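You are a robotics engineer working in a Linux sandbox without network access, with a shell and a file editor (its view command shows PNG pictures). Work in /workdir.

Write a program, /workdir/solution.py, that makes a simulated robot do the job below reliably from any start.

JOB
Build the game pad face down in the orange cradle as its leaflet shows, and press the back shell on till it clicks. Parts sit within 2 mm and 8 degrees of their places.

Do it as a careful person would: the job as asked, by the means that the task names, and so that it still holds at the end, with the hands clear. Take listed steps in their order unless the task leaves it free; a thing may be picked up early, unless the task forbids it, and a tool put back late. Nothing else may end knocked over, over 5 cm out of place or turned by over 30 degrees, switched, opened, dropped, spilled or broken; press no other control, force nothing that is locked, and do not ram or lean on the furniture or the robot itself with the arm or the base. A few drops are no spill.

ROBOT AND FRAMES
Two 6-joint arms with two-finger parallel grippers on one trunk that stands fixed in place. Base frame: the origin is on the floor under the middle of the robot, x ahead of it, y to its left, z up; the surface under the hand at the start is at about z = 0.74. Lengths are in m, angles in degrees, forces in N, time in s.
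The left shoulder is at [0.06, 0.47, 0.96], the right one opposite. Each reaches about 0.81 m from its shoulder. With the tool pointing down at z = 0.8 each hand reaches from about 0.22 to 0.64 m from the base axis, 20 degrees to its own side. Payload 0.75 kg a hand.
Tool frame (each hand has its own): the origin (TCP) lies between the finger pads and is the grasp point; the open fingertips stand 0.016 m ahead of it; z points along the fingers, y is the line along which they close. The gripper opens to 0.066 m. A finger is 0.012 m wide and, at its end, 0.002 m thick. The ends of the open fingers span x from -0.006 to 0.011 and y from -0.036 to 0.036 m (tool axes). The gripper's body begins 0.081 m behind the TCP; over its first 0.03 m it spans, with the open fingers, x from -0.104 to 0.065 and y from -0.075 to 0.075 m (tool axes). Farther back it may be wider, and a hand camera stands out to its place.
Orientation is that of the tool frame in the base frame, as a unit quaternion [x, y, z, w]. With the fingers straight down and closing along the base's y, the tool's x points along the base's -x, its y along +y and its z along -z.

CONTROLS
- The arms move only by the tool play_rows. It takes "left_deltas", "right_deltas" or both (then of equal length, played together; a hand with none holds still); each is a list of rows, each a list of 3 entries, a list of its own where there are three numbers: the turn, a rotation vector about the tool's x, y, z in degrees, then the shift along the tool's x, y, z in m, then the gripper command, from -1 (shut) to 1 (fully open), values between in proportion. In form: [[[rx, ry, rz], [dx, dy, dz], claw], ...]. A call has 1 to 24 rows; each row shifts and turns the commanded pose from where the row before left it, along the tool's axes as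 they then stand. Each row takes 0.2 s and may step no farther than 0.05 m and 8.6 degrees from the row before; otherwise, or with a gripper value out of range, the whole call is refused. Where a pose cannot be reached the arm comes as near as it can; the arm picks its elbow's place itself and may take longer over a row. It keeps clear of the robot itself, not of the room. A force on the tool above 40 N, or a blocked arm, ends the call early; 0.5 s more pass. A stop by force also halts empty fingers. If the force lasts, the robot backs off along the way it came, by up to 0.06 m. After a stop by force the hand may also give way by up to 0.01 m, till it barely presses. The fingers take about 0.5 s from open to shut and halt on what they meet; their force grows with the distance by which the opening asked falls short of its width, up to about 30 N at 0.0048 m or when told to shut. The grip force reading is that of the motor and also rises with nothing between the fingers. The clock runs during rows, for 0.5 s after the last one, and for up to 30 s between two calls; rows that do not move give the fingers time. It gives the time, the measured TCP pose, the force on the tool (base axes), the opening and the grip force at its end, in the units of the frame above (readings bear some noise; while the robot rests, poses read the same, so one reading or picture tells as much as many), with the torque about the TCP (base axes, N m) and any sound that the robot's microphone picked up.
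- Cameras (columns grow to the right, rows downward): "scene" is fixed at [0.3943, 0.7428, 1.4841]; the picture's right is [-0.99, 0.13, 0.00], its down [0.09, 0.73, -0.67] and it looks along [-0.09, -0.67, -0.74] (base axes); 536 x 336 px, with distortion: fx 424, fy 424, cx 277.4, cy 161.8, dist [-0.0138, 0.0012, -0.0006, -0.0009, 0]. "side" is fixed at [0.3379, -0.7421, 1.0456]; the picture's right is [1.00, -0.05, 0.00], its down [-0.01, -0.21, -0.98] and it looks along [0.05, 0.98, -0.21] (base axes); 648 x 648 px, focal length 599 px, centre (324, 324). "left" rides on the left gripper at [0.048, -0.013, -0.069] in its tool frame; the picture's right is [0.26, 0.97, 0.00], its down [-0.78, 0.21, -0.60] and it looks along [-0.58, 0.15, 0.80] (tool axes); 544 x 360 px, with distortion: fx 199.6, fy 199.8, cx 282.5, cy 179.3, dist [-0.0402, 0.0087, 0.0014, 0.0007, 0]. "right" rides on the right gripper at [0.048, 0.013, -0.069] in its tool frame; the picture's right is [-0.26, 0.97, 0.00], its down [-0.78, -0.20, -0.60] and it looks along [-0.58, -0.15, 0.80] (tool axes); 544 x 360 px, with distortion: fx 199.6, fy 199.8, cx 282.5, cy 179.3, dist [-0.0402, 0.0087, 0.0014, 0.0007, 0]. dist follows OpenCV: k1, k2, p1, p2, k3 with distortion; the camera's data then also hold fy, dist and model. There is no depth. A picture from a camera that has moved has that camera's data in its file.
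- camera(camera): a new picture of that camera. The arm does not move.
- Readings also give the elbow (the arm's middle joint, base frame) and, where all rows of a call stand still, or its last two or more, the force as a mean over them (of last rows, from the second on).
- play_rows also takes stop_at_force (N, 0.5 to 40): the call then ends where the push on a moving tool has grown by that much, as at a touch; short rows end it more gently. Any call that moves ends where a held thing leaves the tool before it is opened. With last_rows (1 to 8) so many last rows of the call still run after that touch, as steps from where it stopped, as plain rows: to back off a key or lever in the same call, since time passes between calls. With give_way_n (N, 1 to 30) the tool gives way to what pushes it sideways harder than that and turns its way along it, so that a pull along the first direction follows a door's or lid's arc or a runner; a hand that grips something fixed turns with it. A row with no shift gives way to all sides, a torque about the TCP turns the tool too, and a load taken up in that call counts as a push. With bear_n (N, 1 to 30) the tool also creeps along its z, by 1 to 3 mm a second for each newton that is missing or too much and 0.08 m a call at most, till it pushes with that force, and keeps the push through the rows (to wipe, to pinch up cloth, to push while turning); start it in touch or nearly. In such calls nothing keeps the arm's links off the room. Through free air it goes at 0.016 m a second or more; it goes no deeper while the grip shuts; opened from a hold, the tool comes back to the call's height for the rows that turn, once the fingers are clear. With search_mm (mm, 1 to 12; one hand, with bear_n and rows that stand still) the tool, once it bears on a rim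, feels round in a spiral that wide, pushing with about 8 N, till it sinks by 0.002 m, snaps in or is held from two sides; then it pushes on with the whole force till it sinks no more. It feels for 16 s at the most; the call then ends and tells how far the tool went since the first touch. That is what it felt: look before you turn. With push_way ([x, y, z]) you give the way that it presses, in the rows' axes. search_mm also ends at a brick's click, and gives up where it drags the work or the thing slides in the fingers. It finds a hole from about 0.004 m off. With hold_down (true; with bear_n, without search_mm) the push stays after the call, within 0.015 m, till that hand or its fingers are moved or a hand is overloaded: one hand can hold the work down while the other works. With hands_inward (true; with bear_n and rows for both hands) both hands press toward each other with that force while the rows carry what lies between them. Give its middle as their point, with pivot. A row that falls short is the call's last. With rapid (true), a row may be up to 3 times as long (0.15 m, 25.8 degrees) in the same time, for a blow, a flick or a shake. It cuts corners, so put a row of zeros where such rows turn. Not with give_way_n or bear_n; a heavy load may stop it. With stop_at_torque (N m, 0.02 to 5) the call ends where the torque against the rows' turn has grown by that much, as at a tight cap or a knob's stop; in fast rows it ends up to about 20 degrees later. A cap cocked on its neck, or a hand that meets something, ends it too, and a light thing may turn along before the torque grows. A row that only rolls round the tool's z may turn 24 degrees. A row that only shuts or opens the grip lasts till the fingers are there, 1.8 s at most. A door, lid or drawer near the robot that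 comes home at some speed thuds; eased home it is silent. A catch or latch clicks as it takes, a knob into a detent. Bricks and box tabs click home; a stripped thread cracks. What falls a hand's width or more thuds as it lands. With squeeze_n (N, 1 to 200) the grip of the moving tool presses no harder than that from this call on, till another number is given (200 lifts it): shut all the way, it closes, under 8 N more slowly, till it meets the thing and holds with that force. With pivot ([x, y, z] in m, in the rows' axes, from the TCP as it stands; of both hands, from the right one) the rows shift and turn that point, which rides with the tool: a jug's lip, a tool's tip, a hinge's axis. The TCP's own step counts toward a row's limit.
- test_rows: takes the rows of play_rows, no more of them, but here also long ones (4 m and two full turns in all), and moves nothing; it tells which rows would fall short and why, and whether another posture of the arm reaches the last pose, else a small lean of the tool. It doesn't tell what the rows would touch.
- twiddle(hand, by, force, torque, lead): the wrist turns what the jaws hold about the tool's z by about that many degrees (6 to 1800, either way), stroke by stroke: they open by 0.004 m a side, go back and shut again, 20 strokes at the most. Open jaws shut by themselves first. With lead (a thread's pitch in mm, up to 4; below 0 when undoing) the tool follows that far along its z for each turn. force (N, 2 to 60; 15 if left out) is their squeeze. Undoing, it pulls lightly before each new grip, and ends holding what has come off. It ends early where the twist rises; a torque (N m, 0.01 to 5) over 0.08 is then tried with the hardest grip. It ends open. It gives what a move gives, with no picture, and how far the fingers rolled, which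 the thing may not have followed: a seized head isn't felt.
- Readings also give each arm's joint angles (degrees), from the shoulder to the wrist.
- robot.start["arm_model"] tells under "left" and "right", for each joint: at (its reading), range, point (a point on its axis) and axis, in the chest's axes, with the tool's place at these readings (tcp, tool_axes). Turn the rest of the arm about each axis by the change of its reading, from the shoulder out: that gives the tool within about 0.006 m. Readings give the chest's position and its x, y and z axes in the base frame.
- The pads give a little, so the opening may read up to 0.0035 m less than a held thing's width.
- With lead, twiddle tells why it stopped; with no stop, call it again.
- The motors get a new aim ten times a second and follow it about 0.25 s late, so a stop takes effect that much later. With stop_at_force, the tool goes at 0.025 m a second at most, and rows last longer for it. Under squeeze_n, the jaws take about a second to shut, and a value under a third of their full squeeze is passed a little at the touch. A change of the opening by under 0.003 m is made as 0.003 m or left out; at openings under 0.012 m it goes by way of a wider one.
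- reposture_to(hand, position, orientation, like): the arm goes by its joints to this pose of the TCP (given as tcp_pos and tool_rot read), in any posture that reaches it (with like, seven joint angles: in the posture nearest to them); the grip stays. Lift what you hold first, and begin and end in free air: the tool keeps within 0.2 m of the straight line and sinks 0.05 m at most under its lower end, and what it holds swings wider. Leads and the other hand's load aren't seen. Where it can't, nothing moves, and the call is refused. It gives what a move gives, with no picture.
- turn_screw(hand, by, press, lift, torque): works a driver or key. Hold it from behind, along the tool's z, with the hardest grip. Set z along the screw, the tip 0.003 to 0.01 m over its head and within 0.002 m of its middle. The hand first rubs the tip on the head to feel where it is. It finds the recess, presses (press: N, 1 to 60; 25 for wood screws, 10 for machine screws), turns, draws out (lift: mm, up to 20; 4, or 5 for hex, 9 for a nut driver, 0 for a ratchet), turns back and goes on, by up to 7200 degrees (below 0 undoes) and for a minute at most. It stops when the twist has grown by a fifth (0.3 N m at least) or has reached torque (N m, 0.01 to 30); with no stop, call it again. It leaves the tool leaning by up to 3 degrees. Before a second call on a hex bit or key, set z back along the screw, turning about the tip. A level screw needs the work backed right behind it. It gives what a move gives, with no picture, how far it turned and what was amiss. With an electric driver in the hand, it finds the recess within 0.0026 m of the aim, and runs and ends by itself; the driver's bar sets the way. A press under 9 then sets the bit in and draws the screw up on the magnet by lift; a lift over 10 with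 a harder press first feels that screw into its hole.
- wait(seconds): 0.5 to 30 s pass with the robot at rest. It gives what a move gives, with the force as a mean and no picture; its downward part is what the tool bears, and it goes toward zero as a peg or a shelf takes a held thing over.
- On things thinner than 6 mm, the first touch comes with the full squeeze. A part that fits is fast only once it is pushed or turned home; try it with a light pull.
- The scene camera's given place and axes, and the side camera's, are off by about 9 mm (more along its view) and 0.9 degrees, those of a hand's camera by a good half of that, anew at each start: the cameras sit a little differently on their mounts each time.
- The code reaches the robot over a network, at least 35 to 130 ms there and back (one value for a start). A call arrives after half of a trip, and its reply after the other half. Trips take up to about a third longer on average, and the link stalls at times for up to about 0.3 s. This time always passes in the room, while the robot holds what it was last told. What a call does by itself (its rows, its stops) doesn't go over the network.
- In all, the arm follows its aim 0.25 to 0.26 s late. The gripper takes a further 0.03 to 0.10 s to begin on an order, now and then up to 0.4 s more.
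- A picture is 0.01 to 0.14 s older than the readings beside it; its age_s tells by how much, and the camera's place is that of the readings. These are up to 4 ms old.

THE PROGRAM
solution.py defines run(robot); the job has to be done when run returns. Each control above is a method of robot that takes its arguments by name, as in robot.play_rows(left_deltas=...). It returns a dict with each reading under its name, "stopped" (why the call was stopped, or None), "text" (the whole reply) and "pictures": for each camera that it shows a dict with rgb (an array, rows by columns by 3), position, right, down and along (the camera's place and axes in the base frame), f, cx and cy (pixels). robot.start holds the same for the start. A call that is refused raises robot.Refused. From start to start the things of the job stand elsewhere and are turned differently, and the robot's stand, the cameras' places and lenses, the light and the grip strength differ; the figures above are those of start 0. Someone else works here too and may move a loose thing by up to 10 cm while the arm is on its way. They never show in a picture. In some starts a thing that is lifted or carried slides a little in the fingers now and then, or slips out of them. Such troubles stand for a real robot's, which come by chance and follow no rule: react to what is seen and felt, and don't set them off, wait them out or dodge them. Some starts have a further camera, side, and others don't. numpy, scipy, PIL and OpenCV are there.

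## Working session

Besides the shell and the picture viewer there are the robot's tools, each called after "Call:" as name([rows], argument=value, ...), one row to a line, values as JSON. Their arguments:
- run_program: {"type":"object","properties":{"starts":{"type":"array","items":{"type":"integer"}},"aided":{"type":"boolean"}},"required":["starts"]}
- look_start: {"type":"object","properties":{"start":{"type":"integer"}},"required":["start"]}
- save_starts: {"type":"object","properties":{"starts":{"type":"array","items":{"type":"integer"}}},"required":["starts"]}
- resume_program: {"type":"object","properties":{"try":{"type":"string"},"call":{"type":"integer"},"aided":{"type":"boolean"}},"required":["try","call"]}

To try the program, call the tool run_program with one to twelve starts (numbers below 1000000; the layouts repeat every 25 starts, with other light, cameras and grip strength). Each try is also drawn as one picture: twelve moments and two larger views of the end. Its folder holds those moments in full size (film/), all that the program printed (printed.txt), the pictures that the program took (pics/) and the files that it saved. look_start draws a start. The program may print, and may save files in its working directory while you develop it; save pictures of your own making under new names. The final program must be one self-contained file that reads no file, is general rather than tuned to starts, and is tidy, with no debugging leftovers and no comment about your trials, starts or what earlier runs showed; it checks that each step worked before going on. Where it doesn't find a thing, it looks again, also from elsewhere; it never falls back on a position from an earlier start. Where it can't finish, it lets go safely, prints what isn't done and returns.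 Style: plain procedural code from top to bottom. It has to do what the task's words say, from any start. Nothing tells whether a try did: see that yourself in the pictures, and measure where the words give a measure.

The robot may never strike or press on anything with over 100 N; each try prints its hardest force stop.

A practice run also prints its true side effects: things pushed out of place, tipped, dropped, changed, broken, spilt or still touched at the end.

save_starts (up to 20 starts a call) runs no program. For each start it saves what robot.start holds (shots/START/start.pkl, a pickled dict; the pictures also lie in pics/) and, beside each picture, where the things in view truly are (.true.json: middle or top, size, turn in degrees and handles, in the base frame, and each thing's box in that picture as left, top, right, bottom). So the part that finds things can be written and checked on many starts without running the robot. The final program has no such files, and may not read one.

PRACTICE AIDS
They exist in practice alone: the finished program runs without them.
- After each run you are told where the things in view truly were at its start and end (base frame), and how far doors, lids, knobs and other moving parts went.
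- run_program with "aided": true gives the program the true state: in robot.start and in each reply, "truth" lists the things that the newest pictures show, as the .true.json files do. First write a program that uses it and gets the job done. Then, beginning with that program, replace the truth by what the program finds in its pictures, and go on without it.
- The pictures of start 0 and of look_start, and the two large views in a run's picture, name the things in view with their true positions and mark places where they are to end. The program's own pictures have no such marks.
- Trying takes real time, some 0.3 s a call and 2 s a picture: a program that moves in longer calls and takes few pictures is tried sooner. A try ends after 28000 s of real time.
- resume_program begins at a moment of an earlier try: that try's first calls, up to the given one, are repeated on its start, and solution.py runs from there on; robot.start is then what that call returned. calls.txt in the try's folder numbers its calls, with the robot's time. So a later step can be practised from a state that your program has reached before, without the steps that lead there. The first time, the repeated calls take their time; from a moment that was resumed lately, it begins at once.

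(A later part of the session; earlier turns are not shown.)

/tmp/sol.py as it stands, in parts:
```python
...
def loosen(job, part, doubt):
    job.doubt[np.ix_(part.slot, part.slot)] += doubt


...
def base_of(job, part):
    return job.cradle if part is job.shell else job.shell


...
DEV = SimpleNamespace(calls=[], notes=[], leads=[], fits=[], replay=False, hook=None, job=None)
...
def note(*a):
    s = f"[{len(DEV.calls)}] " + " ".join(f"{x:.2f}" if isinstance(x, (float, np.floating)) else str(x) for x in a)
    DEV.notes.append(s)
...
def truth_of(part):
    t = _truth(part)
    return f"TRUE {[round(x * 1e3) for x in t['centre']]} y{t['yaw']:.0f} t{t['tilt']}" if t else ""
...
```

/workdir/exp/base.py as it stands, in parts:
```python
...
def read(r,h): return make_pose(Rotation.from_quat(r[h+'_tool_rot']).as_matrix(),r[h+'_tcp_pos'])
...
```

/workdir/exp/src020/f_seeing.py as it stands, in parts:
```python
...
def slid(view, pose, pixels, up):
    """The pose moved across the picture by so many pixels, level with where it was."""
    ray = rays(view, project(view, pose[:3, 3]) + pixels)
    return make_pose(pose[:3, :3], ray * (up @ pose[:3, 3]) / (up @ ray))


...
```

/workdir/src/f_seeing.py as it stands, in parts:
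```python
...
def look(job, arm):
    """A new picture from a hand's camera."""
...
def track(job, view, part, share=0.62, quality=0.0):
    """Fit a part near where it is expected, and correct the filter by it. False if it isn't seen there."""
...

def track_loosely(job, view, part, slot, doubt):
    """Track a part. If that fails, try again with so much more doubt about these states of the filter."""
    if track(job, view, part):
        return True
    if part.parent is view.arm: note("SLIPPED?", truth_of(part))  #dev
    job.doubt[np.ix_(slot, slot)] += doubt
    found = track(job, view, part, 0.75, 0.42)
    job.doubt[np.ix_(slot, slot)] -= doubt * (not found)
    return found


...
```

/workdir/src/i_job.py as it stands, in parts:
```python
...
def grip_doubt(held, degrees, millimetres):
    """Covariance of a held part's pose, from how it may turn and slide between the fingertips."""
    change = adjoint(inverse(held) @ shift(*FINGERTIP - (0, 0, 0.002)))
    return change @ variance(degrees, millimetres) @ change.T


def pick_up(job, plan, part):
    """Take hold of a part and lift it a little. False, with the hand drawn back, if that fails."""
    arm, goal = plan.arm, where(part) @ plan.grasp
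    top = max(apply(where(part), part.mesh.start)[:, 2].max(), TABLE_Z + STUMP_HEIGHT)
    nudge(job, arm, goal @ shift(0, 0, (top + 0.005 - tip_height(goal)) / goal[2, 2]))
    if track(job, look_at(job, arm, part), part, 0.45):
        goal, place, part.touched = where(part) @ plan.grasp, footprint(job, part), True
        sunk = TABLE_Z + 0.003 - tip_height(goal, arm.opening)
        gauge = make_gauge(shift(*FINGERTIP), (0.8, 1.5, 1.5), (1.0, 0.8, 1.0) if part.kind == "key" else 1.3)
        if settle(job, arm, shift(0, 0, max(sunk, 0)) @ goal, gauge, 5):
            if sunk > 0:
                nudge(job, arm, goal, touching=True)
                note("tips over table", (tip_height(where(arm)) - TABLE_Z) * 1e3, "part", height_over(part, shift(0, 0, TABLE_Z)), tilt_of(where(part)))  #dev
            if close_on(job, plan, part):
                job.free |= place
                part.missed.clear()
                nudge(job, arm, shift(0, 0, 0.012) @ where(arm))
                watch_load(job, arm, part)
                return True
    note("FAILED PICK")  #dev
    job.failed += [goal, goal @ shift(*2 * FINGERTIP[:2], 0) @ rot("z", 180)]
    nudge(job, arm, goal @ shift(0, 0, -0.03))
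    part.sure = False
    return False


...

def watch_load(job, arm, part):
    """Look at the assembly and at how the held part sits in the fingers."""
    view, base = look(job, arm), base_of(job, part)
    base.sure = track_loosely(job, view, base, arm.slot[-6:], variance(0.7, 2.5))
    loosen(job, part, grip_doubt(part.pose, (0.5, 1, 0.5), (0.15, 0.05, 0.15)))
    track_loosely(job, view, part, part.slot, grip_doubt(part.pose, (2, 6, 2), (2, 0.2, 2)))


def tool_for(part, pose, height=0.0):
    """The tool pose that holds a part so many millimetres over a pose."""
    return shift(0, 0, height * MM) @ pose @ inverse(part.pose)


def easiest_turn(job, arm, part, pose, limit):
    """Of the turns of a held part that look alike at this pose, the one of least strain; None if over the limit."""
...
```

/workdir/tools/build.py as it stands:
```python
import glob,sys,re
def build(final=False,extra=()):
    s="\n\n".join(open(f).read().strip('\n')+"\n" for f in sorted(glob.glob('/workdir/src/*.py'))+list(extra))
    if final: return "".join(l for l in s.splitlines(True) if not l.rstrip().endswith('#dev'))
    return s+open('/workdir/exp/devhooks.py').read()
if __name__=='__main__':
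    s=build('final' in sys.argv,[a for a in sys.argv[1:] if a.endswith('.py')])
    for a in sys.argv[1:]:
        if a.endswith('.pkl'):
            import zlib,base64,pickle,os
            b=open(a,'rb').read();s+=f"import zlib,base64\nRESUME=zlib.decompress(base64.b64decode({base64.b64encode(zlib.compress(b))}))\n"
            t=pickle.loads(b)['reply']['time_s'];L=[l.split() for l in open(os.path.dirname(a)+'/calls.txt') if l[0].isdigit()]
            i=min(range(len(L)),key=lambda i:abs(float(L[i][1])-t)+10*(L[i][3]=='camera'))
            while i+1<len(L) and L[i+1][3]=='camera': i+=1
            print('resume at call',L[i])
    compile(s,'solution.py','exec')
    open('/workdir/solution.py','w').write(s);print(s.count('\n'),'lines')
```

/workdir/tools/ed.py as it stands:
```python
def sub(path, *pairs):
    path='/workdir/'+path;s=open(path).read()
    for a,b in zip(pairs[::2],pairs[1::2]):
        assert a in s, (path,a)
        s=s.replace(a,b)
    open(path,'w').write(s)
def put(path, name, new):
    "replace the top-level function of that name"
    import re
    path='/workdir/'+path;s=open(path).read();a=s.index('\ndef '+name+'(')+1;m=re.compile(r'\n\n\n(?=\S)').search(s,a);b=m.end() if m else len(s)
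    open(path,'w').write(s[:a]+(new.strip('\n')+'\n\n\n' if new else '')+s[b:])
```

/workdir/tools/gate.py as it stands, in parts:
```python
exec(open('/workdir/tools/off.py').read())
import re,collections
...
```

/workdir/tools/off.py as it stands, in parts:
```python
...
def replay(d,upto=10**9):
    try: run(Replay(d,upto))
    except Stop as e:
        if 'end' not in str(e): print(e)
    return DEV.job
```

View /tmp/a.png

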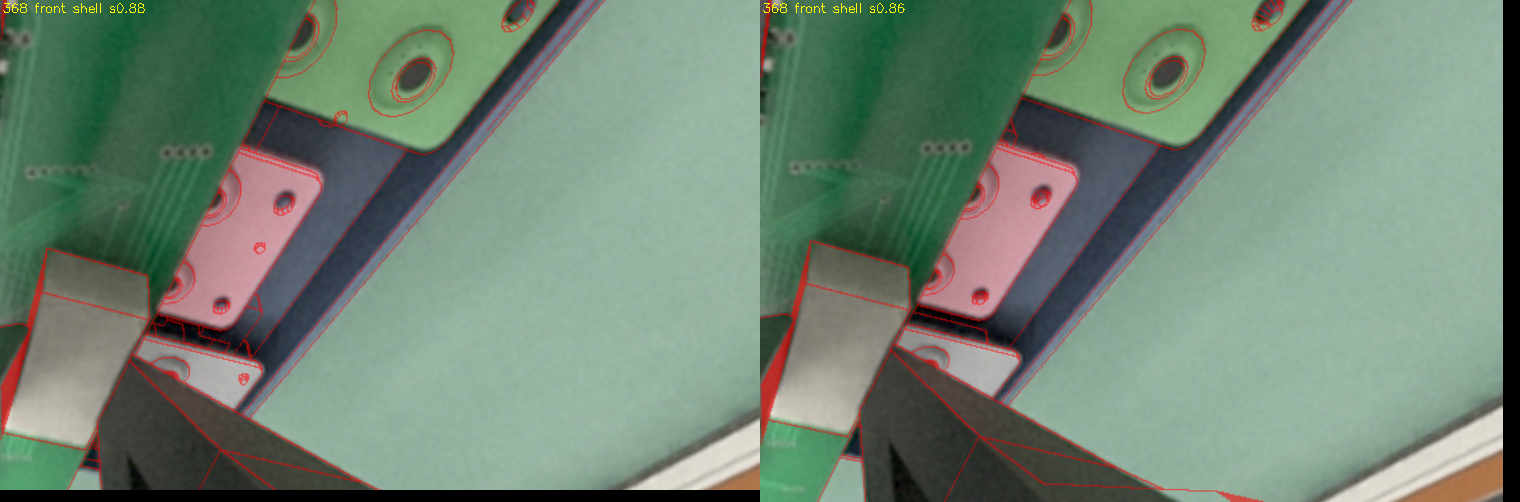

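```bash
cd /workdir && python - <<'E'
import glob,re
for f in sorted(glob.glob('runs/02[0-8]_*/notes.txt')):
    L=open(f).read().split('\n')
    for a,b in zip(L,L[1:]):
        ma=re.match(r'\[(\d+)\]\s+track (front shell|cradle|orange cradle)',a);mb=re.match(r'\[(\d+)\]\s+track (front shell|cradle|orange cradle)',b)
        if ma and mb and ma.groups()==mb.groups(): print(f.split('/')[1],re.sub(r'\s+',' ',a)[:110],'|',re.sub(r'\s+',' ',b)[20:110])
E
```

```text
021_start100 [83] track front shell none | ll none
021_start100 [218] track front shell none | ell none
021_start100 [274] track front shell none | ell none
021_start100 [353] track front shell none | ell none
021_start102 [30] track cradle s0.73 q0.25 n149 t0.00 d0.13 [ 0.02 0.59 -0.08 -5.74 0.44 0.05] | .79 q0.25 n190 t0.00 d0.13 [-2.32 0.14 0.03 -1.61 -0.13 -3.59]
021_start102 [71] track front shell none | ll none
021_start103 [74] track front shell none | ll none
021_start103 [100] track front shell s0.74 q0.49 n233 t0.08 d0.20 [-0.7 0.32 0.41 -1.01 3.47 -2.94] | ell s0.79 q0.51 n196 t0.06 d0.19 [ 8.16 -2.27 0.53 -7.56 4.42 8.87]
021_start103 [182] track front shell none | ell none
021_start103 [200] track front shell none | ell none
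021_start103 [274] track front shell none | ell none
021_start103 [298] track front shell none | ell none
021_start103 [381] track front shell none | ell none
021_start104 [100] track front shell none | ell none
021_start104 [117] track front shell none | ell none
021_start104 [222] track front shell none | ell none
021_start104 [303] track front shell none | ell none
021_start104 [369] track front shell none | ell none
021_start104 [393] track front shell s0.87 q0.61 n354 t0.07 d0.14 [ 0.4 -0.03 -0.02 -0.89 -0.5 1.29] | ell s0.72 q0.48 n300 t0.08 d0.14 [-6.23 0.83 0.61 -2.12 -3.15 -0.68]
021_start104 [398] track front shell none | ell none
021_start108 [190] track front shell none | ell none
021_start108 [287] track front shell none | ell none
021_start108 [374] track front shell none | ell none
021_start108 [395] track front shell none | ell none
021_start108 [445] track front shell none | ell none
021_start116 [39] track cradle none | ne
021_start116 [171] track front shell none | ell none
021_start116 [197] track front shell none | ell none
021_start116 [227] track front shell none | ell none
021_start116 [274] track front shell none | ell none
021_start116 [347] track front shell none | ell none
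021_start117 [31] track cradle s0.33 q0.32 n5 t0.01 d0.12 [-0.16 -0.69 0.14 3.55 -1.21 -2.88] | .33 q0.26 n5 t0.01 d0.12 [-0.29 -0.68 -0.01 3.51 -1.99 -2.93]
021_start117 [246] track front shell none | ell none
021_start117 [323] track front shell none | ell none
021_start117 [431] track front shell s0.93 q0.76 n373 t0.07 d0.22 [ 0.13 -0.25 -0.12 0.08 0.02 -0.18] | ell s0.93 q0.76 n372 t0.07 d0.22 [ 0.32 -0.44 -0.36 -0.07 0.5 -0.6 ]
021_start117 [436] track front shell none | ell none
021_start121 [102] track front shell none | ell none
021_start121 [285] track front shell none | ell none
021_start121 [288] track front shell none | ell none
021_start121 [351] track front shell none | ell none
021_start121 [379] track front shell none | ell none
021_start124 [54] track front shell none | ll none
021_start124 [70] track front shell none | ll none
021_start124 [120] track front shell none | ell none
021_start124 [152] track front shell s0.96 q0.73 n679 t0.07 d0.19 [-0.3 0.1 0.23 1.89 -1.23 -0.15] | ell s0.96 q0.73 n681 t0.07 d0.19 [-0.3 0.1 0.23 1.88 -1.25 -0.15]
021_start124 [281] track front shell none | ell none
021_start124 [323] track front shell s0.88 q0.51 n343 t0.02 d0.26 [ 2.32 0.33 0.61 -1.18 -0.01 1.81] | ell s0.90 q0.54 n357 t0.02 d0.26 [ 2.55 0.72 2.03 -0.82 -0.16 1.91]
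021_start124 [395] track front shell none | ell none
021_start124 [423] track front shell none | ell none
021_start143 [26] track cradle none | ne
021_start143 [97] track front shell none | ll none
021_start143 [124] track front shell s0.66 q0.31 n29 t0.23 d0.14 [ 2.69 2. -0.51 -6.32 2.12 -9.66] | ell s0.67 q0.47 n32 t0.23 d0.14 [ 4.88 0.92 -0.49 -6.18 3.1 -12.03]
021_start143 [232] track front shell none | ell none
021_start143 [305] track front shell none | ell none
021_start143 [373] track front shell none | ell none
021_start143 [405] track front shell none | ell none
021_start145 [55] track front shell none | ll none
021_start145 [85] track front shell none | ll none
021_start145 [117] track front shell none | ell none
021_start145 [184] track front shell none | ell none
021_start145 [337] track front shell none | ell none
021_start145 [339] track front shell none | ell none
021_start145 [408] track front shell none | ell none
021_start145 [430] track front shell none | ell none
021_start145 [435] track front shell none | ell none
021_start147 [53] track front shell none | ll none
021_start147 [55] track front shell none | ll none
021_start147 [97] track front shell none | ll none
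021_start147 [99] track front shell none | ll none
021_start147 [115] track front shell s0.98 q0.70 n43 t0.07 d0.23 [-0.19 0.26 0.01 -0.17 -0.62 -0.82] | ell s0.93 q0.66 n42 t0.07 d0.23 [ 0.26 1.01 -0.44 -0.72 -2.21 -1.47]
021_start147 [215] track front shell none | ell none
021_start147 [388] track front shell none | ell none
023_start102 [78] track front shell none | ll none
023_start102 [103] track front shell none | ell none
023_start102 [150] track front shell none | ell none
023_start102 [192] track front shell none | ell none
023_start102 [259] track front shell none | ell none
023_start102 [409] track front shell none | ell none
023_start102 [437] track front shell none | ell none
023_start102 [527] track front shell none | ell none
023_start102 [575] track front shell none | ell none
023_start104 [113] track front shell none | ell none
023_start104 [132] track front shell none | ell none
023_start104 [469] track front shell none | ell none
023_start104 [538] track front shell s0.60 q0.49 n34 t0.03 d0.17 [-0.26 0.12 0.18 -0.93 -0.23 0.22] | ell s0.23 q0.07 n138 t0.12 d0.13 [ 4.73 3.28 0.32 -20.72 -46.62 -1.75]
023_start104 [560] track front shell none | ell none
023_start104 [580] track front shell none | ell none
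023_start104 [628] track front shell none | ell none
023_start116 [247] track front shell none | ell none
023_start116 [638] track front shell none | ell none
023_start116 [758] track front shell none | ell none
023_start116 [869] track front shell none | ell none
023_start116 [946] track front shell none | ell none
023_start116 [986] track front shell s0.22 q0.08 n228 t0.03 d0.14 [ 0.21 -0.27 -1.85 0.37 2.86 2.06] | ell s0.24 q0.09 n251 t0.03 d0.14 [ 2.31 -0.57 -1.93 0.69 5.9 2.76]
023_start116 [997] track front shell s0.14 q0.03 n140 t0.14 d0.14 [-0. 0. 0.23 0.19 0.08 0.28] | ell s0.18 q0.05 n188 t0.13 d0.13 [-1.6 -0.96 0.39 6.87 3.42 4.7 ]
023_start116 [1008] track front shell s0.14 q0.04 n135 t0.18 d0.14 [ 0.06 -0.37 -0.87 -1.06 4.5 -0.32] | hell s0.19 q0.04 n199 t0.13 d0.13 [ 0.27 -1.88 -0.38 10.06 5.57 3.2 ]
023_start116 [1019] track front shell s0.37 q0.23 n260 t0.02 d0.19 [-2.08 -0.1 -4.66 -4.41 10.51 -0.28] | hell s0.36 q0.23 n145 t0.02 d0.19 [-5.58 -0.64 -0.38 -5.99 -6.52 -1.18]
023_start116 [1025] track front shell s0.15 q0.04 n162 t0.06 d0.17 [-3.82 0.62 1.07 0.85 -0.46 0.41] | hell s0.16 q0.04 n178 t0.05 d0.17 [-2.73 1.82 0.63 0.75 -0.31 0.35]
023_start116 [1025] track front shell s0.16 q0.04 n178 t0.05 d0.17 [-2.73 1.82 0.63 0.75 -0.31 0.35] | hell s0.16 q0.04 n182 t0.03 d0.16 [-2.57 -1.64 -2.69 0.1 -0.02 0.89]
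023_start116 [1027] track front shell s0.12 q0.04 n134 t0.13 d0.16 [ 0.39 0.35 -0.85 -0.1 0.42 -0.23] | hell s0.13 q0.04 n138 t0.11 d0.16 [-0.13 0.52 -0.22 0.89 1.3 -0.43]
023_start116 [1027] track front shell s0.13 q0.04 n138 t0.11 d0.16 [-0.13 0.52 -0.22 0.89 1.3 -0.43] | hell s0.13 q0.04 n132 t0.10 d0.16 [ 0.3 -0.66 0.01 1.18 0.83 -1.81]
023_start116 [1146] track cradle s0.75 q0.24 n143 t0.04 d0.11 [ 0.55 0.67 -0.28 -4.04 0.72 4.11] | s0.90 q0.22 n102 t0.04 d0.12 [-1.45 1.36 -0.29 4.16 -0.54 -1.39]
023_start116 [1268] track cradle s0.70 q0.26 n228 t0.06 d0.13 [ 0.27 3.22 -0.4 -1.26 0.96 4.58] | s0.83 q0.23 n223 t0.07 d0.13 [ -0.33 2.7 -0.53 -13.25 1.17 5.1 ]
023_start121 [46] track cradle none | ne
023_start121 [72] track front shell s0.70 q0.43 n121 t0.25 d0.13 [ 6.09 0.15 0.12 -0.62 3.69 0.9 ] | ll s0.76 q0.48 n119 t0.25 d0.13 [5.46 0.02 0.21 0.56 4.04 5.19]
023_start121 [97] track front shell s0.69 q0.51 n295 t0.02 d0.12 [ 2.55 -0.16 0.12 3.77 1.63 9.82] | ll s0.87 q0.52 n214 t0.02 d0.14 [ -1.62 2.79 0.04 -22.47 2.76 -1.75]
023_start121 [277] track front shell none | ell none
023_start121 [827] track front shell none | ell none
023_start121 [1009] track front shell s0.57 q0.37 n237 t0.04 d0.14 [-2.79 -0.42 -1.52 1.32 -4.55 1.87] | hell s0.71 q0.50 n295 t0.07 d0.13 [-5.93 -1.92 -1.37 4.48 -8.71 7.46]
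023_start121 [1093] track front shell none | hell none
023_start121 [1166] track front shell s0.74 q0.49 n639 t0.00 d0.14 [-0.97 4.08 0.56 -1.74 -0.85 6.01] | hell s0.75 q0.52 n651 t0.00 d0.14 [-1.19 4.44 0.54 -1.8 -0.89 6.01]
023_start121 [1168] track front shell none | hell s0.09 q0.02 n5 t0.03 d0.16 [-0. -0.15 -0.36 4.11 0.57 -0.1 ]
023_start121 [1186] track front shell none | hell none
023_start121 [1188] track front shell s0.14 q0.06 n118 t0.23 d0.15 [ 0.36 0.49 0.98 -1.82 1.4 0.98] | hell s0.17 q0.07 n144 t0.23 d0.14 [ 1.49 1.49 1.67 -1.38 1.27 1.61]
023_start121 [1190] track front shell s0.18 q0.07 n149 t0.23 d0.13 [ 0.03 0.25 -0.12 1.24 1.32 0.48] | hell s0.19 q0.06 n157 t0.23 d0.13 [ 4.91 2.14 0.27 -1.62 2.95 -0.08]
023_start121 [1201] track front shell s0.14 q0.04 n135 t0.25 d0.16 [ 2.07 0.63 -0.5 0.13 0.36 0.23] | hell s0.13 q0.04 n127 t0.26 d0.16 [-0.01 2.13 5.54 -1.72 -1.25 -2.41]
023_start121 [1201] track front shell s0.13 q0.04 n127 t0.26 d0.16 [-0.01 2.13 5.54 -1.72 -1.25 -2.41] | hell s0.14 q0.05 n125 t0.24 d0.16 [-0.61 -2.18 1.72 -0.97 -1.16 -3.14]
023_start121 [1203] track front shell s0.10 q0.03 n104 t0.26 d0.16 [-0.33 1.8 0.82 1.5 -0.05 0.28] | hell s0.10 q0.04 n94 t0.26 d0.16 [ 1.86 -0.65 -0.12 -2.78 -0.12 -3.56]
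023_start121 [1203] track front shell s0.10 q0.04 n94 t0.26 d0.16 [ 1.86 -0.65 -0.12 -2.78 -0.12 -3.56] | hell s0.11 q0.04 n109 t0.25 d0.16 [ 0.09 1.25 0.5 -1.87 -0.13 -5.04]
023_start147 [55] track front shell none | ll none
023_start147 [104] track front shell none | ell none
023_start147 [106] track front shell none | ell none
023_start147 [391] track front shell none | ell none
023_start147 [777] track front shell s0.67 q0.44 n525 t0.07 d0.11 [ 0.53 -0.43 0.31 0.92 -0.2 -0.09] | ell s0.60 q0.43 n484 t0.06 d0.11 [ 0.71 -0.16 0.39 2.67 -0.14 -0.19]
023_start147 [983] track front shell s0.89 q0.61 n863 t0.04 d0.14 [-0.11 0.49 -0.41 0.57 0.33 0.59] | ell s0.89 q0.61 n848 t0.04 d0.14 [-0.12 0.73 -0.68 0.22 0.24 0.53]
023_start147 [1007] track front shell s0.87 q0.60 n567 t0.05 d0.14 [ -1.05 -0.61 0.84 -22.49 -0.07 1.89] | hell s0.86 q0.59 n556 t0.05 d0.14 [ -1.18 -0.66 0.89 -22.83 -0.14 1.91]
023_start147 [1098] track front shell s0.43 q0.30 n383 t0.02 d0.12 [-1.11 -0.39 -0.11 0.41 1.03 0.94] | hell s0.71 q0.21 n618 t0.02 d0.12 [-0.45 0.15 -0.19 0.2 -0.72 0.03]
023_start147 [1153] track front shell none | hell none
023_start147 [1198] track front shell none | hell none
024_start201 [25] track cradle none | ne
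024_start201 [40] track front shell s0.93 q0.65 n1099 t0.02 d0.16 [-0.41 -2.13 -0.36 3.86 -0.73 2.98] | ll s0.94 q0.65 n1111 t0.02 d0.16 [-0.39 -2.14 -0.36 3.86 -0.72 -0.22]
024_start201 [99] track front shell none | ll none
024_start201 [147] track front shell none | ell none
024_start201 [190] track front shell none | ell none
024_start201 [241] track front shell none | ell none
024_start201 [316] track front shell none | ell none
024_start201 [363] track front shell none | ell none
024_start201 [387] track front shell s0.87 q0.66 n425 t0.03 d0.13 [ -0.02 0.03 0.02 -10.75 -0.53 1.38] | ell s0.86 q0.66 n427 t0.03 d0.13 [ 0.17 0.47 0.4 -8.1 -0.99 2.04]
024_start201 [392] track front shell none | ell none
024_start205 [29] track cradle s0.82 q0.22 n111 t0.00 d0.11 [ 0.09 0.41 -0.07 -4.1 -0.77 0.33] | .92 q0.26 n110 t0.00 d0.11 [ -0.28 0.54 -0.11 -12.64 0.83 5.31]
024_start205 [80] track front shell none | ll none
024_start205 [177] track front shell none | ell none
024_start205 [210] track front shell s0.42 q0.28 n411 t0.05 d0.14 [ 0.47 -1.14 0.29 -22.35 2.79 3.34] | ell s0.44 q0.30 n415 t0.05 d0.14 [ 1.36 -2.16 0.81 -25.65 2.6 2.01]
024_start205 [213] track front shell none | ell none
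024_start205 [240] track front shell none | ell none
024_start205 [268] track front shell none | ell none
024_start205 [309] track front shell none | ell none
024_start205 [337] track front shell none | ell none
024_start205 [363] track front shell none | ell none
024_start205 [385] track front shell none | ell none
024_start205 [413] track front shell none | ell none
024_start205 [418] track front shell none | ell none
024_start206 [37] track cradle none | ne
024_start206 [70] track front shell none | ll none
024_start206 [169] track front shell none | ell none
024_start206 [240] track front shell none | ell none
024_start206 [266] track front shell none | ell none
024_start206 [351] track front shell none | ell none
024_start206 [378] track front shell none | ell none
024_start207 [24] track cradle none | ne
024_start207 [26] track cradle none | ne
024_start207 [248] track front shell s0.99 q0.72 n477 t0.07 d0.15 [ 0.23 -0.18 0.23 1.49 0.51 0.37] | ell s0.99 q0.71 n470 t0.07 d0.15 [ 0.17 -0.23 0.27 1.74 0.61 0.57]
024_start207 [350] track front shell none | ell none
024_start207 [378] track front shell none | ell none
024_start209 [24] track cradle none | ne
024_start209 [80] track front shell none | ll none
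024_start209 [128] track front shell none | ell none
024_start209 [201] track front shell none | ell none
024_start209 [229] track front shell s0.96 q0.54 n27 t0.22 d0.10 [-0. 0.07 -0.34 -0.68 1.5 0.38] | ell s0.93 q0.54 n26 t0.22 d0.10 [-0.14 0.2 -0.5 -2.07 1.32 2.11]
024_start209 [350] track front shell none | ell none
024_start209 [414] track front shell none | ell none
024_start210 [78] track front shell none | ll none
024_start210 [195] track front shell none | ell none
024_start210 [275] track front shell none | ell none
024_start210 [319] track front shell none | ell none
024_start210 [409] track front shell s0.97 q0.38 n31 t0.07 d0.18 [-0.13 0.05 -0.02 -0.04 -0.16 0.08] | ell s1.00 q0.71 n37 t0.09 d0.16 [-6.31 0.82 -0.01 17.53 -6.85 3.96]
024_start210 [414] track front shell none | ell none
024_start211 [264] track front shell none | ell none
024_start211 [319] track front shell none | ell none
024_start211 [387] track front shell none | ell none
024_start211 [416] track front shell none | ell none
024_start212 [53] track front shell none | ll none
024_start212 [303] track front shell none | ell none
024_start212 [351] track front shell none | ell none
024_start212 [374] track front shell s0.94 q0.57 n100 t0.06 d0.17 [-0.34 -0.08 -0.37 1.15 -1.23 -0.03] | ell s0.22 q0.15 n44 t0.17 d0.17 [ 2.84 0.03 -0.84 6.54 -4.26 -0.05]
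024_start212 [379] track front shell none | ell none
024_start213 [102] track front shell none | ell none
024_start213 [204] track front shell s0.48 q0.18 n11 t0.05 d0.20 [-0.07 0.06 -0.01 -1.01 -0.98 -1.84] | ell s0.59 q0.23 n16 t0.05 d0.20 [-0.1 0.2 -0.17 -0.77 -0.98 -1.68]
024_start213 [282] track front shell none | ell none
024_start213 [336] track front shell none | ell none
< truncated lines 191-206 >
...shell none | ell none
024_start215 [229] track front shell none | ell none
024_start215 [347] track front shell s0.59 q0.36 n55 t0.05 d0.19 [ 0.38 0.13 0.01 1.58 -0.65 -2.7 ] | ell s0.55 q0.34 n52 t0.05 d0.20 [ 0.68 0.07 -0.18 6.69 -0.06 -3.24]
024_start215 [407] track front shell s0.73 q0.55 n81 t0.02 d0.18 [-0.25 -0.32 -0.8 7.87 -5.88 -1.13] | ell s0.65 q0.42 n104 t0.02 d0.18 [-0.99 0.23 -0.33 -0.57 -5.71 -1.36]
024_start215 [432] track front shell none | ell none
024_start215 [458] track front shell none | ell none
024_start219 [89] track front shell none | ll none
024_start219 [122] track front shell none | ell none
024_start219 [192] track front shell none | ell none
024_start219 [302] track front shell none | ell none
024_start219 [385] track front shell none | ell none
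024_start219 [418] track front shell none | ell none
025_start207 [210] track front shell none | ell none
025_start207 [238] track front shell none | ell none
026_start201 [25] track cradle none | ne
026_start201 [30] track cradle s0.74 q0.24 n150 t0.00 d0.12 [-0.31 -0.92 0.27 7.14 -0.77 -3.72] | .72 q0.23 n189 t0.00 d0.12 [ 0.2 0.46 -0.11 0.28 0.16 -0.07]
026_start201 [113] track front shell none | ell none
026_start201 [234] track front shell none | ell none
026_start201 [371] track front shell none | ell none
026_start201 [399] track front shell none | ell none
026_start201 [430] track front shell s0.21 q0.11 n225 t0.02 d0.14 [-1.46 -0.21 -0.74 2.72 2.58 0.97] | ell s0.74 q0.40 n859 t0.03 d0.13 [-10.06 0.77 2. 0.2 -1.18 6.32]
026_start201 [442] track front shell s0.18 q0.05 n194 t0.03 d0.16 [ 3.07 -2.61 2.36 -2.06 -2.79 -4.64] | ell s0.16 q0.05 n171 t0.02 d0.15 [ 0.7 -1.97 -1.4 -1.23 -0.91 0.58]
026_start201 [442] track front shell s0.16 q0.05 n171 t0.02 d0.15 [ 0.7 -1.97 -1.4 -1.23 -0.91 0.58] | ell s0.19 q0.05 n201 t0.03 d0.16 [-1.51 1.41 3.38 -3.61 -1.82 -8.4 ]
026_start201 [444] track front shell s0.12 q0.04 n129 t0.01 d0.16 [ 2.88 -2.57 3.03 0.46 -5.57 -4.89] | ell s0.17 q0.05 n181 t0.03 d0.15 [ 0.88 0.5 0.38 -0.78 -1.51 1.72]
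026_start201 [444] track front shell s0.17 q0.05 n181 t0.03 d0.15 [ 0.88 0.5 0.38 -0.78 -1.51 1.72] | ell s0.16 q0.05 n174 t0.02 d0.15 [ 1.88 -0.78 1.89 1.77 -4.89 -2.09]
026_start201 [457] track cradle s0.66 q0.35 n69 t0.07 d0.13 [ 0.07 0.03 -0. -0.49 0.26 -0.86] | 0.65 q0.36 n69 t0.07 d0.13 [ 0.26 -0.23 0.05 -0.72 0.38 -0.83]
026_start205 [29] track cradle s0.73 q0.22 n125 t0.00 d0.11 [-0.6 0.06 -0.08 -5.92 0.08 -0.63] | .78 q0.26 n118 t0.00 d0.11 [ -1.2 0.44 -0.19 -13.8 1.25 2.67]
026_start205 [50] track front shell none | ll none
026_start206 [34] track cradle none | ne
026_start206 [244] track front shell none | ell none
026_start206 [417] track front shell none | ell none
026_start207 [24] track cradle none | ne
026_start207 [27] track cradle s0.61 q0.38 n17 t0.03 d0.36 [-0.35 0. 0.01 -1.67 -0.88 0.67] | .90 q0.42 n26 t0.03 d0.37 [ -2.52 0.24 0.92 -10.7 -6.43 -1.63]
026_start207 [40] track cradle none | ne
026_start207 [68] track front shell none | ll none
026_start210 [78] track front shell none | ll none
026_start210 [248] track front shell none | ell none
026_start210 [361] track front shell s0.58 q0.32 n607 t0.02 d0.08 [ 1.98 -1.59 1.44 -0.33 3.24 4.18] | ell s0.58 q0.33 n610 t0.02 d0.08 [ 1.87 -2.72 2.41 -1.38 3.37 4.33]
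026_start212 [56] track front shell none | ll none
026_start215 [25] track cradle none | ne
026_start215 [56] track front shell none | ll none
026_start215 [139] track front shell none | ell none
026_start215 [158] track front shell s0.62 q0.45 n121 t0.02 d0.21 [-4.51 0.19 0.34 -0.21 -6.24 -4.96] | ell s0.56 q0.38 n115 t0.02 d0.20 [-0.07 -0.81 -1.5 1.51 -9.35 -1.02]
026_start215 [232] track front shell none | ell none
026_start215 [258] track front shell none | ell none
027_start300 [76] track front shell none | ll none
027_start300 [201] track front shell none | ell none
027_start300 [260] track front shell none | ell none
027_start300 [293] track front shell none | ell none
027_start300 [347] track front shell s0.92 q0.28 n73 t0.07 d0.14 [-0.02 0.35 0.53 -0.1 0.24 -0.54] | ell s0.56 q0.15 n37 t0.03 d0.14 [-0.32 -2.25 0.52 -0.4 -1.49 0.81]
027_start302 [53] track front shell none | ll none
027_start302 [82] track front shell none | ll none
027_start302 [125] track front shell none | ell none
027_start302 [166] track front shell none | ell none
027_start302 [217] track front shell none | ell none
027_start302 [348] track front shell none | ell none
027_start302 [376] track front shell none | ell none
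027_start303 [187] track front shell none | ell none
027_start303 [326] track front shell none | ell none
027_start303 [354] track front shell none | ell none
027_start303 [439] track front shell none | ell none
027_start304 [44] track cradle none | ne
027_start304 [68] track front shell none | ll none
027_start304 [70] track front shell none | ll none
027_start304 [86] track front shell none | ll none
027_start304 [132] track front shell s0.74 q0.41 n165 t0.08 d0.15 [ 0.59 -0.52 0.16 1.76 -1.39 -2.5 ] | ell s0.61 q0.44 n135 t0.10 d0.15 [ 6.73 -1.43 0.55 4.6 -0.14 -6.82]
027_start304 [158] track front shell none | ell none
027_start304 [216] track front shell none | ell none
027_start304 [303] track front shell none | ell none
027_start304 [374] track front shell none | ell none
027_start304 [376] track front shell s0.94 q0.87 n31 t0.09 d0.16 [-0.11 0.05 0.1 -0.58 -0.64 -0.41] | ell s0.41 q0.21 n84 t0.00 d0.15 [ -1.76 -1.78 -1.11 13.14 -19.09 1.99]
027_start304 [396] track front shell s0.81 q0.34 n315 t0.07 d0.14 [-4.88 -0.3 0.03 15. -3.82 1.1 ] | ell s0.86 q0.45 n324 t0.06 d0.13 [-6.88 0.14 0.31 23.89 -3.63 -0.89]
027_start304 [401] track front shell none | ell none
027_start308 [56] track front shell none | ll none
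027_start308 [175] track front shell none | ell none
027_start308 [202] track front shell none | ell none
027_start308 [313] track front shell none | ell none
027_start308 [370] track front shell none | ell none
027_start308 [398] track front shell none | ell none
027_start316 [27] track cradle none | ne
027_start316 [179] track front shell none | ell none
027_start316 [208] track front shell none | ell none
027_start316 [341] track front shell none | ell none
027_start316 [371] track front shell none | ell none
027_start317 [32] track cradle s0.80 q0.24 n114 t0.00 d0.11 [-1.1 -0.97 0.26 7.34 -1.49 -4.73] | .83 q0.24 n115 t0.00 d0.11 [-1.75 0.73 -0.13 8.37 -0.06 -0.3 ]
027_start317 [83] track front shell none | ll none
027_start318 [26] track cradle none | ne
027_start318 [89] track front shell none | ll none
027_start318 [116] track front shell s0.59 q0.41 n43 t0.25 d0.13 [ 1.26 1.56 -0.93 -8.65 3.68 -8.9 ] | ell s0.42 q0.36 n25 t0.25 d0.14 [ 0.91 1.05 -0.63 -3.74 2.69 -10.45]
027_start318 [219] track front shell none | ell none
027_start318 [314] track front shell none | ell none
027_start318 [375] track front shell none | ell none
027_start318 [404] track front shell none | ell none
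027_start320 [55] track front shell none | ll none
027_start320 [83] track front shell none | ll none
027_start320 [85] track front shell none | ll none
027_start320 [101] track front shell none | ell none
027_start320 [132] track front shell s0.89 q0.36 n203 t0.02 d0.12 [-0.17 0.38 -0.04 -1.8 1.91 -5.19] | ell s0.89 q0.37 n201 t0.02 d0.13 [-0.23 0.65 -0.02 -8.62 1.91 -5.58]
027_start320 [160] track front shell none | ell none
027_start320 [180] track front shell none | ell none
027_start320 [211] track front shell none | ell none
027_start320 [380] track front shell none | ell none
027_start320 [454] track front shell none | ell none
027_start320 [497] track front shell none | ell none
027_start321 [98] track front shell none | ll none
027_start321 [178] track front shell s1.00 q0.94 n17 t0.07 d0.27 [-0.66 0.07 -0.1 0.09 -1.24 -4.76] | ell s1.00 q0.94 n17 t0.06 d0.27 [-0.59 0.06 -0.74 5.5 -1.48 -4.45]
027_start321 [232] track front shell none | ell none
027_start321 [285] track front shell none | ell none
027_start321 [332] track front shell none | ell none
027_start321 [363] track front shell none | ell none
027_start321 [389] track front shell none | ell none
027_start322 [52] track front shell none | ll none
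027_start322 [54] track front shell none | ll none
027_start322 [94] track front shell none | ll none
027_start322 [96] track front shell none | ll none
027_start322 [211] track front shell none | ell none
027_start322 [398] track front shell none | ell none
027_start323 [24] track cradle none | ne
027_start323 [40] track cradle none | ne
027_start323 [68] track front shell none | ll none
027_start323 [113] track front shell none | ell none
027_start323 [143] track front shell none | ell none
027_start323 [189] track front shell none | ell none
027_start323 [207] track front shell none | ell none
027_start323 [323] track front shell none | ell none
027_start323 [352] track front shell none | ell none
027_start323 [354] track front shell s0.70 q0.33 n141 t0.05 d0.14 [ -3.87 1.09 -1.59 0.83 -18.9 9.23] | ell s0.70 q0.38 n142 t0.06 d0.14 [ -5.34 -0.49 -2.03 -2.77 -19.91 10.21]
027_start323 [421] track front shell none | ell none
027_start323 [445] track front shell s0.90 q0.56 n435 t0.05 d0.14 [ 0.04 0.22 0.2 -10.49 -1.13 0.73] | ell s0.51 q0.40 n239 t0.00 d0.13 [ 0.36 -0.57 -0.36 21.34 -1.61 7.96]
027_start323 [450] track front shell none | ell none
028_start301 [26] track cradle none | ne
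028_start301 [86] track front shell none | ll none
028_start301 [133] track front shell none | ell none
028_start301 [176] track front shell none | ell none
028_start301 [202] track front shell none | ell none
028_start301 [234] track front shell none | ell none
028_start301 [315] track front shell none | ell none
028_start301 [370] track front shell none | ell none
028_start301 [393] track front shell s0.87 q0.58 n377 t0.04 d0.13 [ 0.44 0.07 -0.05 14.82 -0.98 1.87] | ell s0.00 q0.00 n0 t0.00 d0.14 [ 0. -0. -0. 0. 0. 0.]
028_start301 [412] track front shell s0.97 q0.78 n361 t0.14 d0.15 [ 0.05 0.03 -0.07 0.28 0.09 0.01] | ell s0.97 q0.78 n360 t0.14 d0.15 [ 0.1 0.13 -0.01 0.32 0.16 -0.1 ]
028_start301 [415] track front shell none | ell none
028_start305 [54] track front shell none | ll none
028_start305 [91] track front shell none | ll none
028_start305 [176] track front shell none | ell none
028_start305 [192] track front shell none | ell none
028_start305 [227] track front shell none | ell none
028_start305 [276] track front shell none | ell none
028_start305 [319] track front shell none | ell none
028_start305 [369] track front shell none | ell none
028_start305 [398] track front shell none | ell none
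028_start305 [424] track front shell none | ell none
028_start305 [448] track front shell s0.74 q0.54 n32 t0.14 d0.17 [-0.01 -0.07 0.1 0.03 -0.28 -0.36] | ell s0.68 q0.36 n61 t0.10 d0.17 [17.26 -1.49 -1.51 -4.28 -1.29 6.77]
028_start305 [450] track front shell s0.58 q0.44 n104 t0.02 d0.16 [ 0.2 0.03 0.05 -0.13 0.81 0.61] | ell s0.58 q0.44 n103 t0.02 d0.16 [ 0.36 0.21 0.14 -0.1 0.82 0.61]
028_start305 [453] track front shell none | ell none
028_start306 [24] track cradle none | ne
028_start306 [116] track front shell none | ell none
028_start306 [187] track front shell none | ell none
028_start306 [291] track front shell s0.36 q0.17 n20 t0.21 d0.16 [ 0.04 0.04 0.42 -2.69 8.81 1.95] | ell s0.45 q0.27 n39 t0.19 d0.16 [-1.94 1.98 -0.01 7.58 -9.24 -4.4 ]
028_start306 [383] track front shell none | ell none
028_start306 [413] track front shell none | ell none
028_start307 [26] track cradle none | ne
028_start307 [43] track cradle none | ne
028_start307 [100] track front shell none | ell none
028_start307 [361] track front shell none | ell none
028_start307 [366] track front shell s0.84 q0.53 n604 t0.02 d0.13 [2.41 0.29 0.03 0.39 1.08 1.49] | ell s0.91 q0.65 n571 t0.01 d0.12 [ 5.02 1.45 -0.13 1.71 1.67 3.14]
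028_start307 [387] track front shell none | ell none
028_start309 [85] track front shell none | ll none
028_start309 [263] track front shell none | ell none
028_start309 [295] track front shell none | ell none
028_start309 [370] track front shell none | ell none
028_start309 [445] track front shell none | ell none
028_start310 [78] track front shell none | ll none
028_start310 [201] track front shell none | ell none
028_start310 [227] track front shell none | ell none
028_start310 [259] track front shell none | ell none
028_start310 [306] track front shell none | ell none
028_start310 [336] track front shell none | ell none
028_start310 [408] track front shell none | ell none
028_start311 [37] track cradle none | ne
028_start311 [249] track front shell none | ell none
028_start311 [303] track front shell none | ell none
028_start311 [379] track front shell none | ell none
028_start311 [406] track front shell none | ell none
028_start312 [53] track front shell none | ll none
028_start312 [232] track front shell none | ell none
028_start312 [311] track front shell none | ell none
028_start312 [340] track front shell none | ell none
028_start312 [368] track front shell s0.86 q0.75 n396 t0.02 d0.13 [ 0.01 0.43 0.25 -13.83 0.82 -1.34] | ell s0.88 q0.76 n402 t0.02 d0.13 [ 0.15 -1.01 -0.75 -14.69 0.52 -0.91]
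028_start312 [431] track front shell none | ell none
028_start313 [101] track front shell none | ell none
028_start313 [127] track front shell none | ell none
028_start314 [32] track cradle s0.79 q0.24 n139 t0.00 d0.13 [ 0.03 -0.72 0.26 4.89 -0.23 -2.64] | .82 q0.25 n141 t0.00 d0.13 [-0.41 -0.03 0.02 0.55 0.42 -0.25]
028_start314 [55] track front shell none | ll none
028_start314 [81] track front shell none | ll none
028_start314 [126] track front shell none | ell none
028_start314 [231] track front shell none | ell none
028_start314 [317] track front shell none | ell none
028_start314 [319] track front shell none | ell none
028_start314 [365] track front shell none | ell none
028_start314 [395] track front shell none | ell none
028_start314 [422] track front shell none | ell none
028_start315 [24] track cradle none | ne
028_start315 [50] track front shell none | ll none
028_start315 [110] track front shell none | ell none
028_start315 [161] track front shell none | ell none
028_start315 [180] track front shell none | ell none
028_start315 [231] track front shell none | ell none
028_start315 [261] track front shell none | ell none
028_start315 [315] track front shell s0.96 q0.62 n22 t0.23 d0.20 [-0.08 0.15 -0.19 1.41 -2.56 -1.05] | ell none
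028_start324 [58] track front shell none | ll none
028_start324 [109] track front shell none | ell none
028_start324 [158] track front shell none | ell none
028_start324 [287] track front shell none | ell none
028_start324 [303] track front shell none | ell none
028_start324 [407] track front shell none | ell none
028_start324 [412] track front shell s0.68 q0.39 n88 t0.01 d0.13 [ 0.06 -0.06 0.72 0.54 2.43 -0.36] | ell s0.54 q0.38 n171 t0.01 d0.13 [ 0.1 0.3 -0.05 4.12 4.54 5.08]
028_start324 [434] track front shell none | ell none
```

```bash
cd /workdir && export OMP_NUM_THREADS=1 OPENBLAS_NUM_THREADS=1; python - <<'E'
exec(open('tools/ed.py').read())
put('src/f_seeing.py','track_loosely','')
put('src/i_job.py','watch_load','''
def watch_load(job, arm, part):
    """Look at the assembly and at how the held part sits in the fingers, where it may have slid."""
    view = look(job, arm)
    for mark in [other for other in job.parts if other.done and other.kind == "pad"] + [base_of(job, part)]:
        track(job, view, mark)
    loosen(job, part, grip_doubt(part.pose, (0.5, 1, 0.5), (0.15, 0.05, 0.15)))
    if not track(job, view, part):
        note("SLIPPED?", truth_of(part))  #dev
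        slide = grip_doubt(part.pose, (2, 6, 2), (2, 0.2, 2))
        loosen(job, part, slide)
        if not track(job, view, part, 0.75, 0.42):
            loosen(job, part, -slide)
''')
E
grep -n "\.sure" src/*.py | cut -c1-170
cat > /tmp/r.py <<'E'
exec(open('/workdir/tools/off.py').read())
import re
d,a,b=sys.argv[1],int(sys.argv[2]),int(sys.argv[3])
replay(d,b)
print(d,"\n".join(re.sub(r'\s+',' ',n)[:150] for n in DEV.notes if int(n[1:n.index(']')])>=a and 'none' not in n and 'nudge' not in n))
E
(python /tmp/r.py 028_start312 367 373 > /tmp/o1 &  python /tmp/r.py 028_start301 392 397 > /tmp/o2 & python /tmp/r.py 028_start307 365 370 > /tmp/o3 ; wait; cat /tmp/o1 /tmp/o2 /tmp/o3)
```

```text
src/f_seeing.py:203:    part.sure, part.done, part.upset = False, False, part.touched
src/f_seeing.py:305:    part.sure = norm(fit.pose[:3, 3]) < 0.19
src/f_seeing.py:313:    part.sure, part.hints = False, [] if found else part.hints + spots
src/i_job.py:43:        part.sure = False
src/i_job.py:95:    if not (part.sure and track(job, view, part, min(share_for(part), 0.62)) or recognise(job, view, part, spot)):
src/i_job.py:96:        part.sure = part.upset and not part.sure and track(job, view, part, share_for(part))
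src/i_job.py:97:        if not part.sure:
src/i_job.py:116:        if (plan.arm is arm and part.sure and angle_between(hover, where(arm)) < 12
src/i_job.py:120:        if not part.sure and (part.size[0] < 0.1 or part.missed):
src/i_job.py:176:    part.sure = False
src/i_job.py:297:    part.sure = False
src/i_job.py:353:                base.sure = track(job, view, job.cradle if part.kind == "lid" else base)
src/i_job.py:354:            part.sure = not shows_hole(view, part) and track(job, view, part)
src/i_job.py:355:            if part.sure:
src/i_job.py:362:    if not part.sure:
src/i_job.py:459:    job.shell.sure = track(job, view, job.shell)
src/i_job.py:461:    note("REVIEW", job.shell.sure, [part.name for part in unseen if lies_open(job, part)])  #dev
src/i_job.py:462:    if job.shell.sure or check_seat(job, arm, job.shell):
028_start312 [368] track menu contact pad s0.97 q0.82 n203 t0.00 d0.13 [ 0.39 -0.06 0.06 -0.85 -0.41 0.37]
[368] track direction contact pad s0.91 q0.62 n86 t0.01 d0.15 [ 0.21 -0.41 0.3 -0.01 0.13 0.57]
[368] track button contact pad s0.98 q0.78 n302 t0.00 d0.11 [ 0.43 -0.21 0.08 0.08 0.19 -0.29]
[368] track front shell s0.92 q0.79 n423 t0.02 d0.14 [ 0.06 -0.26 -0.39 0.11 0.47 -0.56]
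[368] track circuit board s0.70 q0.38 n352 t0.00 d0.09 [-0.35 -0.06 0.08 -0.04 0.06 -0.25]
[371] track front shell s0.66 q0.27 n141 t0.01 d0.12 [-0.07 0.07 -0.22 -0.13 -0.48 -0.35]
[371] track circuit board s0.66 q0.29 n321 t0.00 d0.08 [-1.25 0.27 -0.1 -0.53 -0.03 0.7 ]
028_start301 [393] track direction contact pad s0.62 q0.27 n10 t0.02 d0.13 [-0.11 0.06 -0.26 1.13 -1.04 -0. ]
[393] track front shell s0.90 q0.60 n360 t0.04 d0.13 [ 0.27 -0.1 -0.03 0.21 -0.07 1.54]
[393] track back shell s1.00 q0.90 n465 t0.02 d0.10 [ 0.13 -0.15 0.21 0.53 0.08 -0.09]
[394] TEXT play_rows stopped in row 6 (right hand): the held thing left the tool; the commanded pose is now the measured one
[394] STOP stopped in row 6 (right hand): the held thing left the tool; the commanded pose is now the measured one
[394] LOST back shell TRUE [389, -85, 748] y91 t0
028_start307 [366] track direction contact pad s1.00 q0.94 n46 t0.00 d0.13 [ 0.06 0.08 -0.15 -0.17 0.13 -0.27]
[366] track front shell s0.86 q0.60 n594 t0.02 d0.13 [ 3.62 0.3 -0.05 0.43 1.02 1.97]
[366] track circuit board s0.74 q0.48 n685 t0.00 d0.10 [-0.15 -0.03 0.01 -0.01 -0.01 -0.06]
[367] at gate [ 0.11 0.11 -0.15 -0.7 0.38 10.86] TRUE [464, -165, 784] y-90 t0
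[368] lower [ 0.1 0.01 -0.1 -0.21 -0.52 4.08] [0.7, 1.3, 0.5]
[369] lower [-0.13 0.02 -0.1 0.21 -0.7 0.94] [-4.8, -2.6, 0.8]
```

```bash
cd /workdir && python tools/build.py && cp -r src exp/src029
```

```text
2029 lines
```

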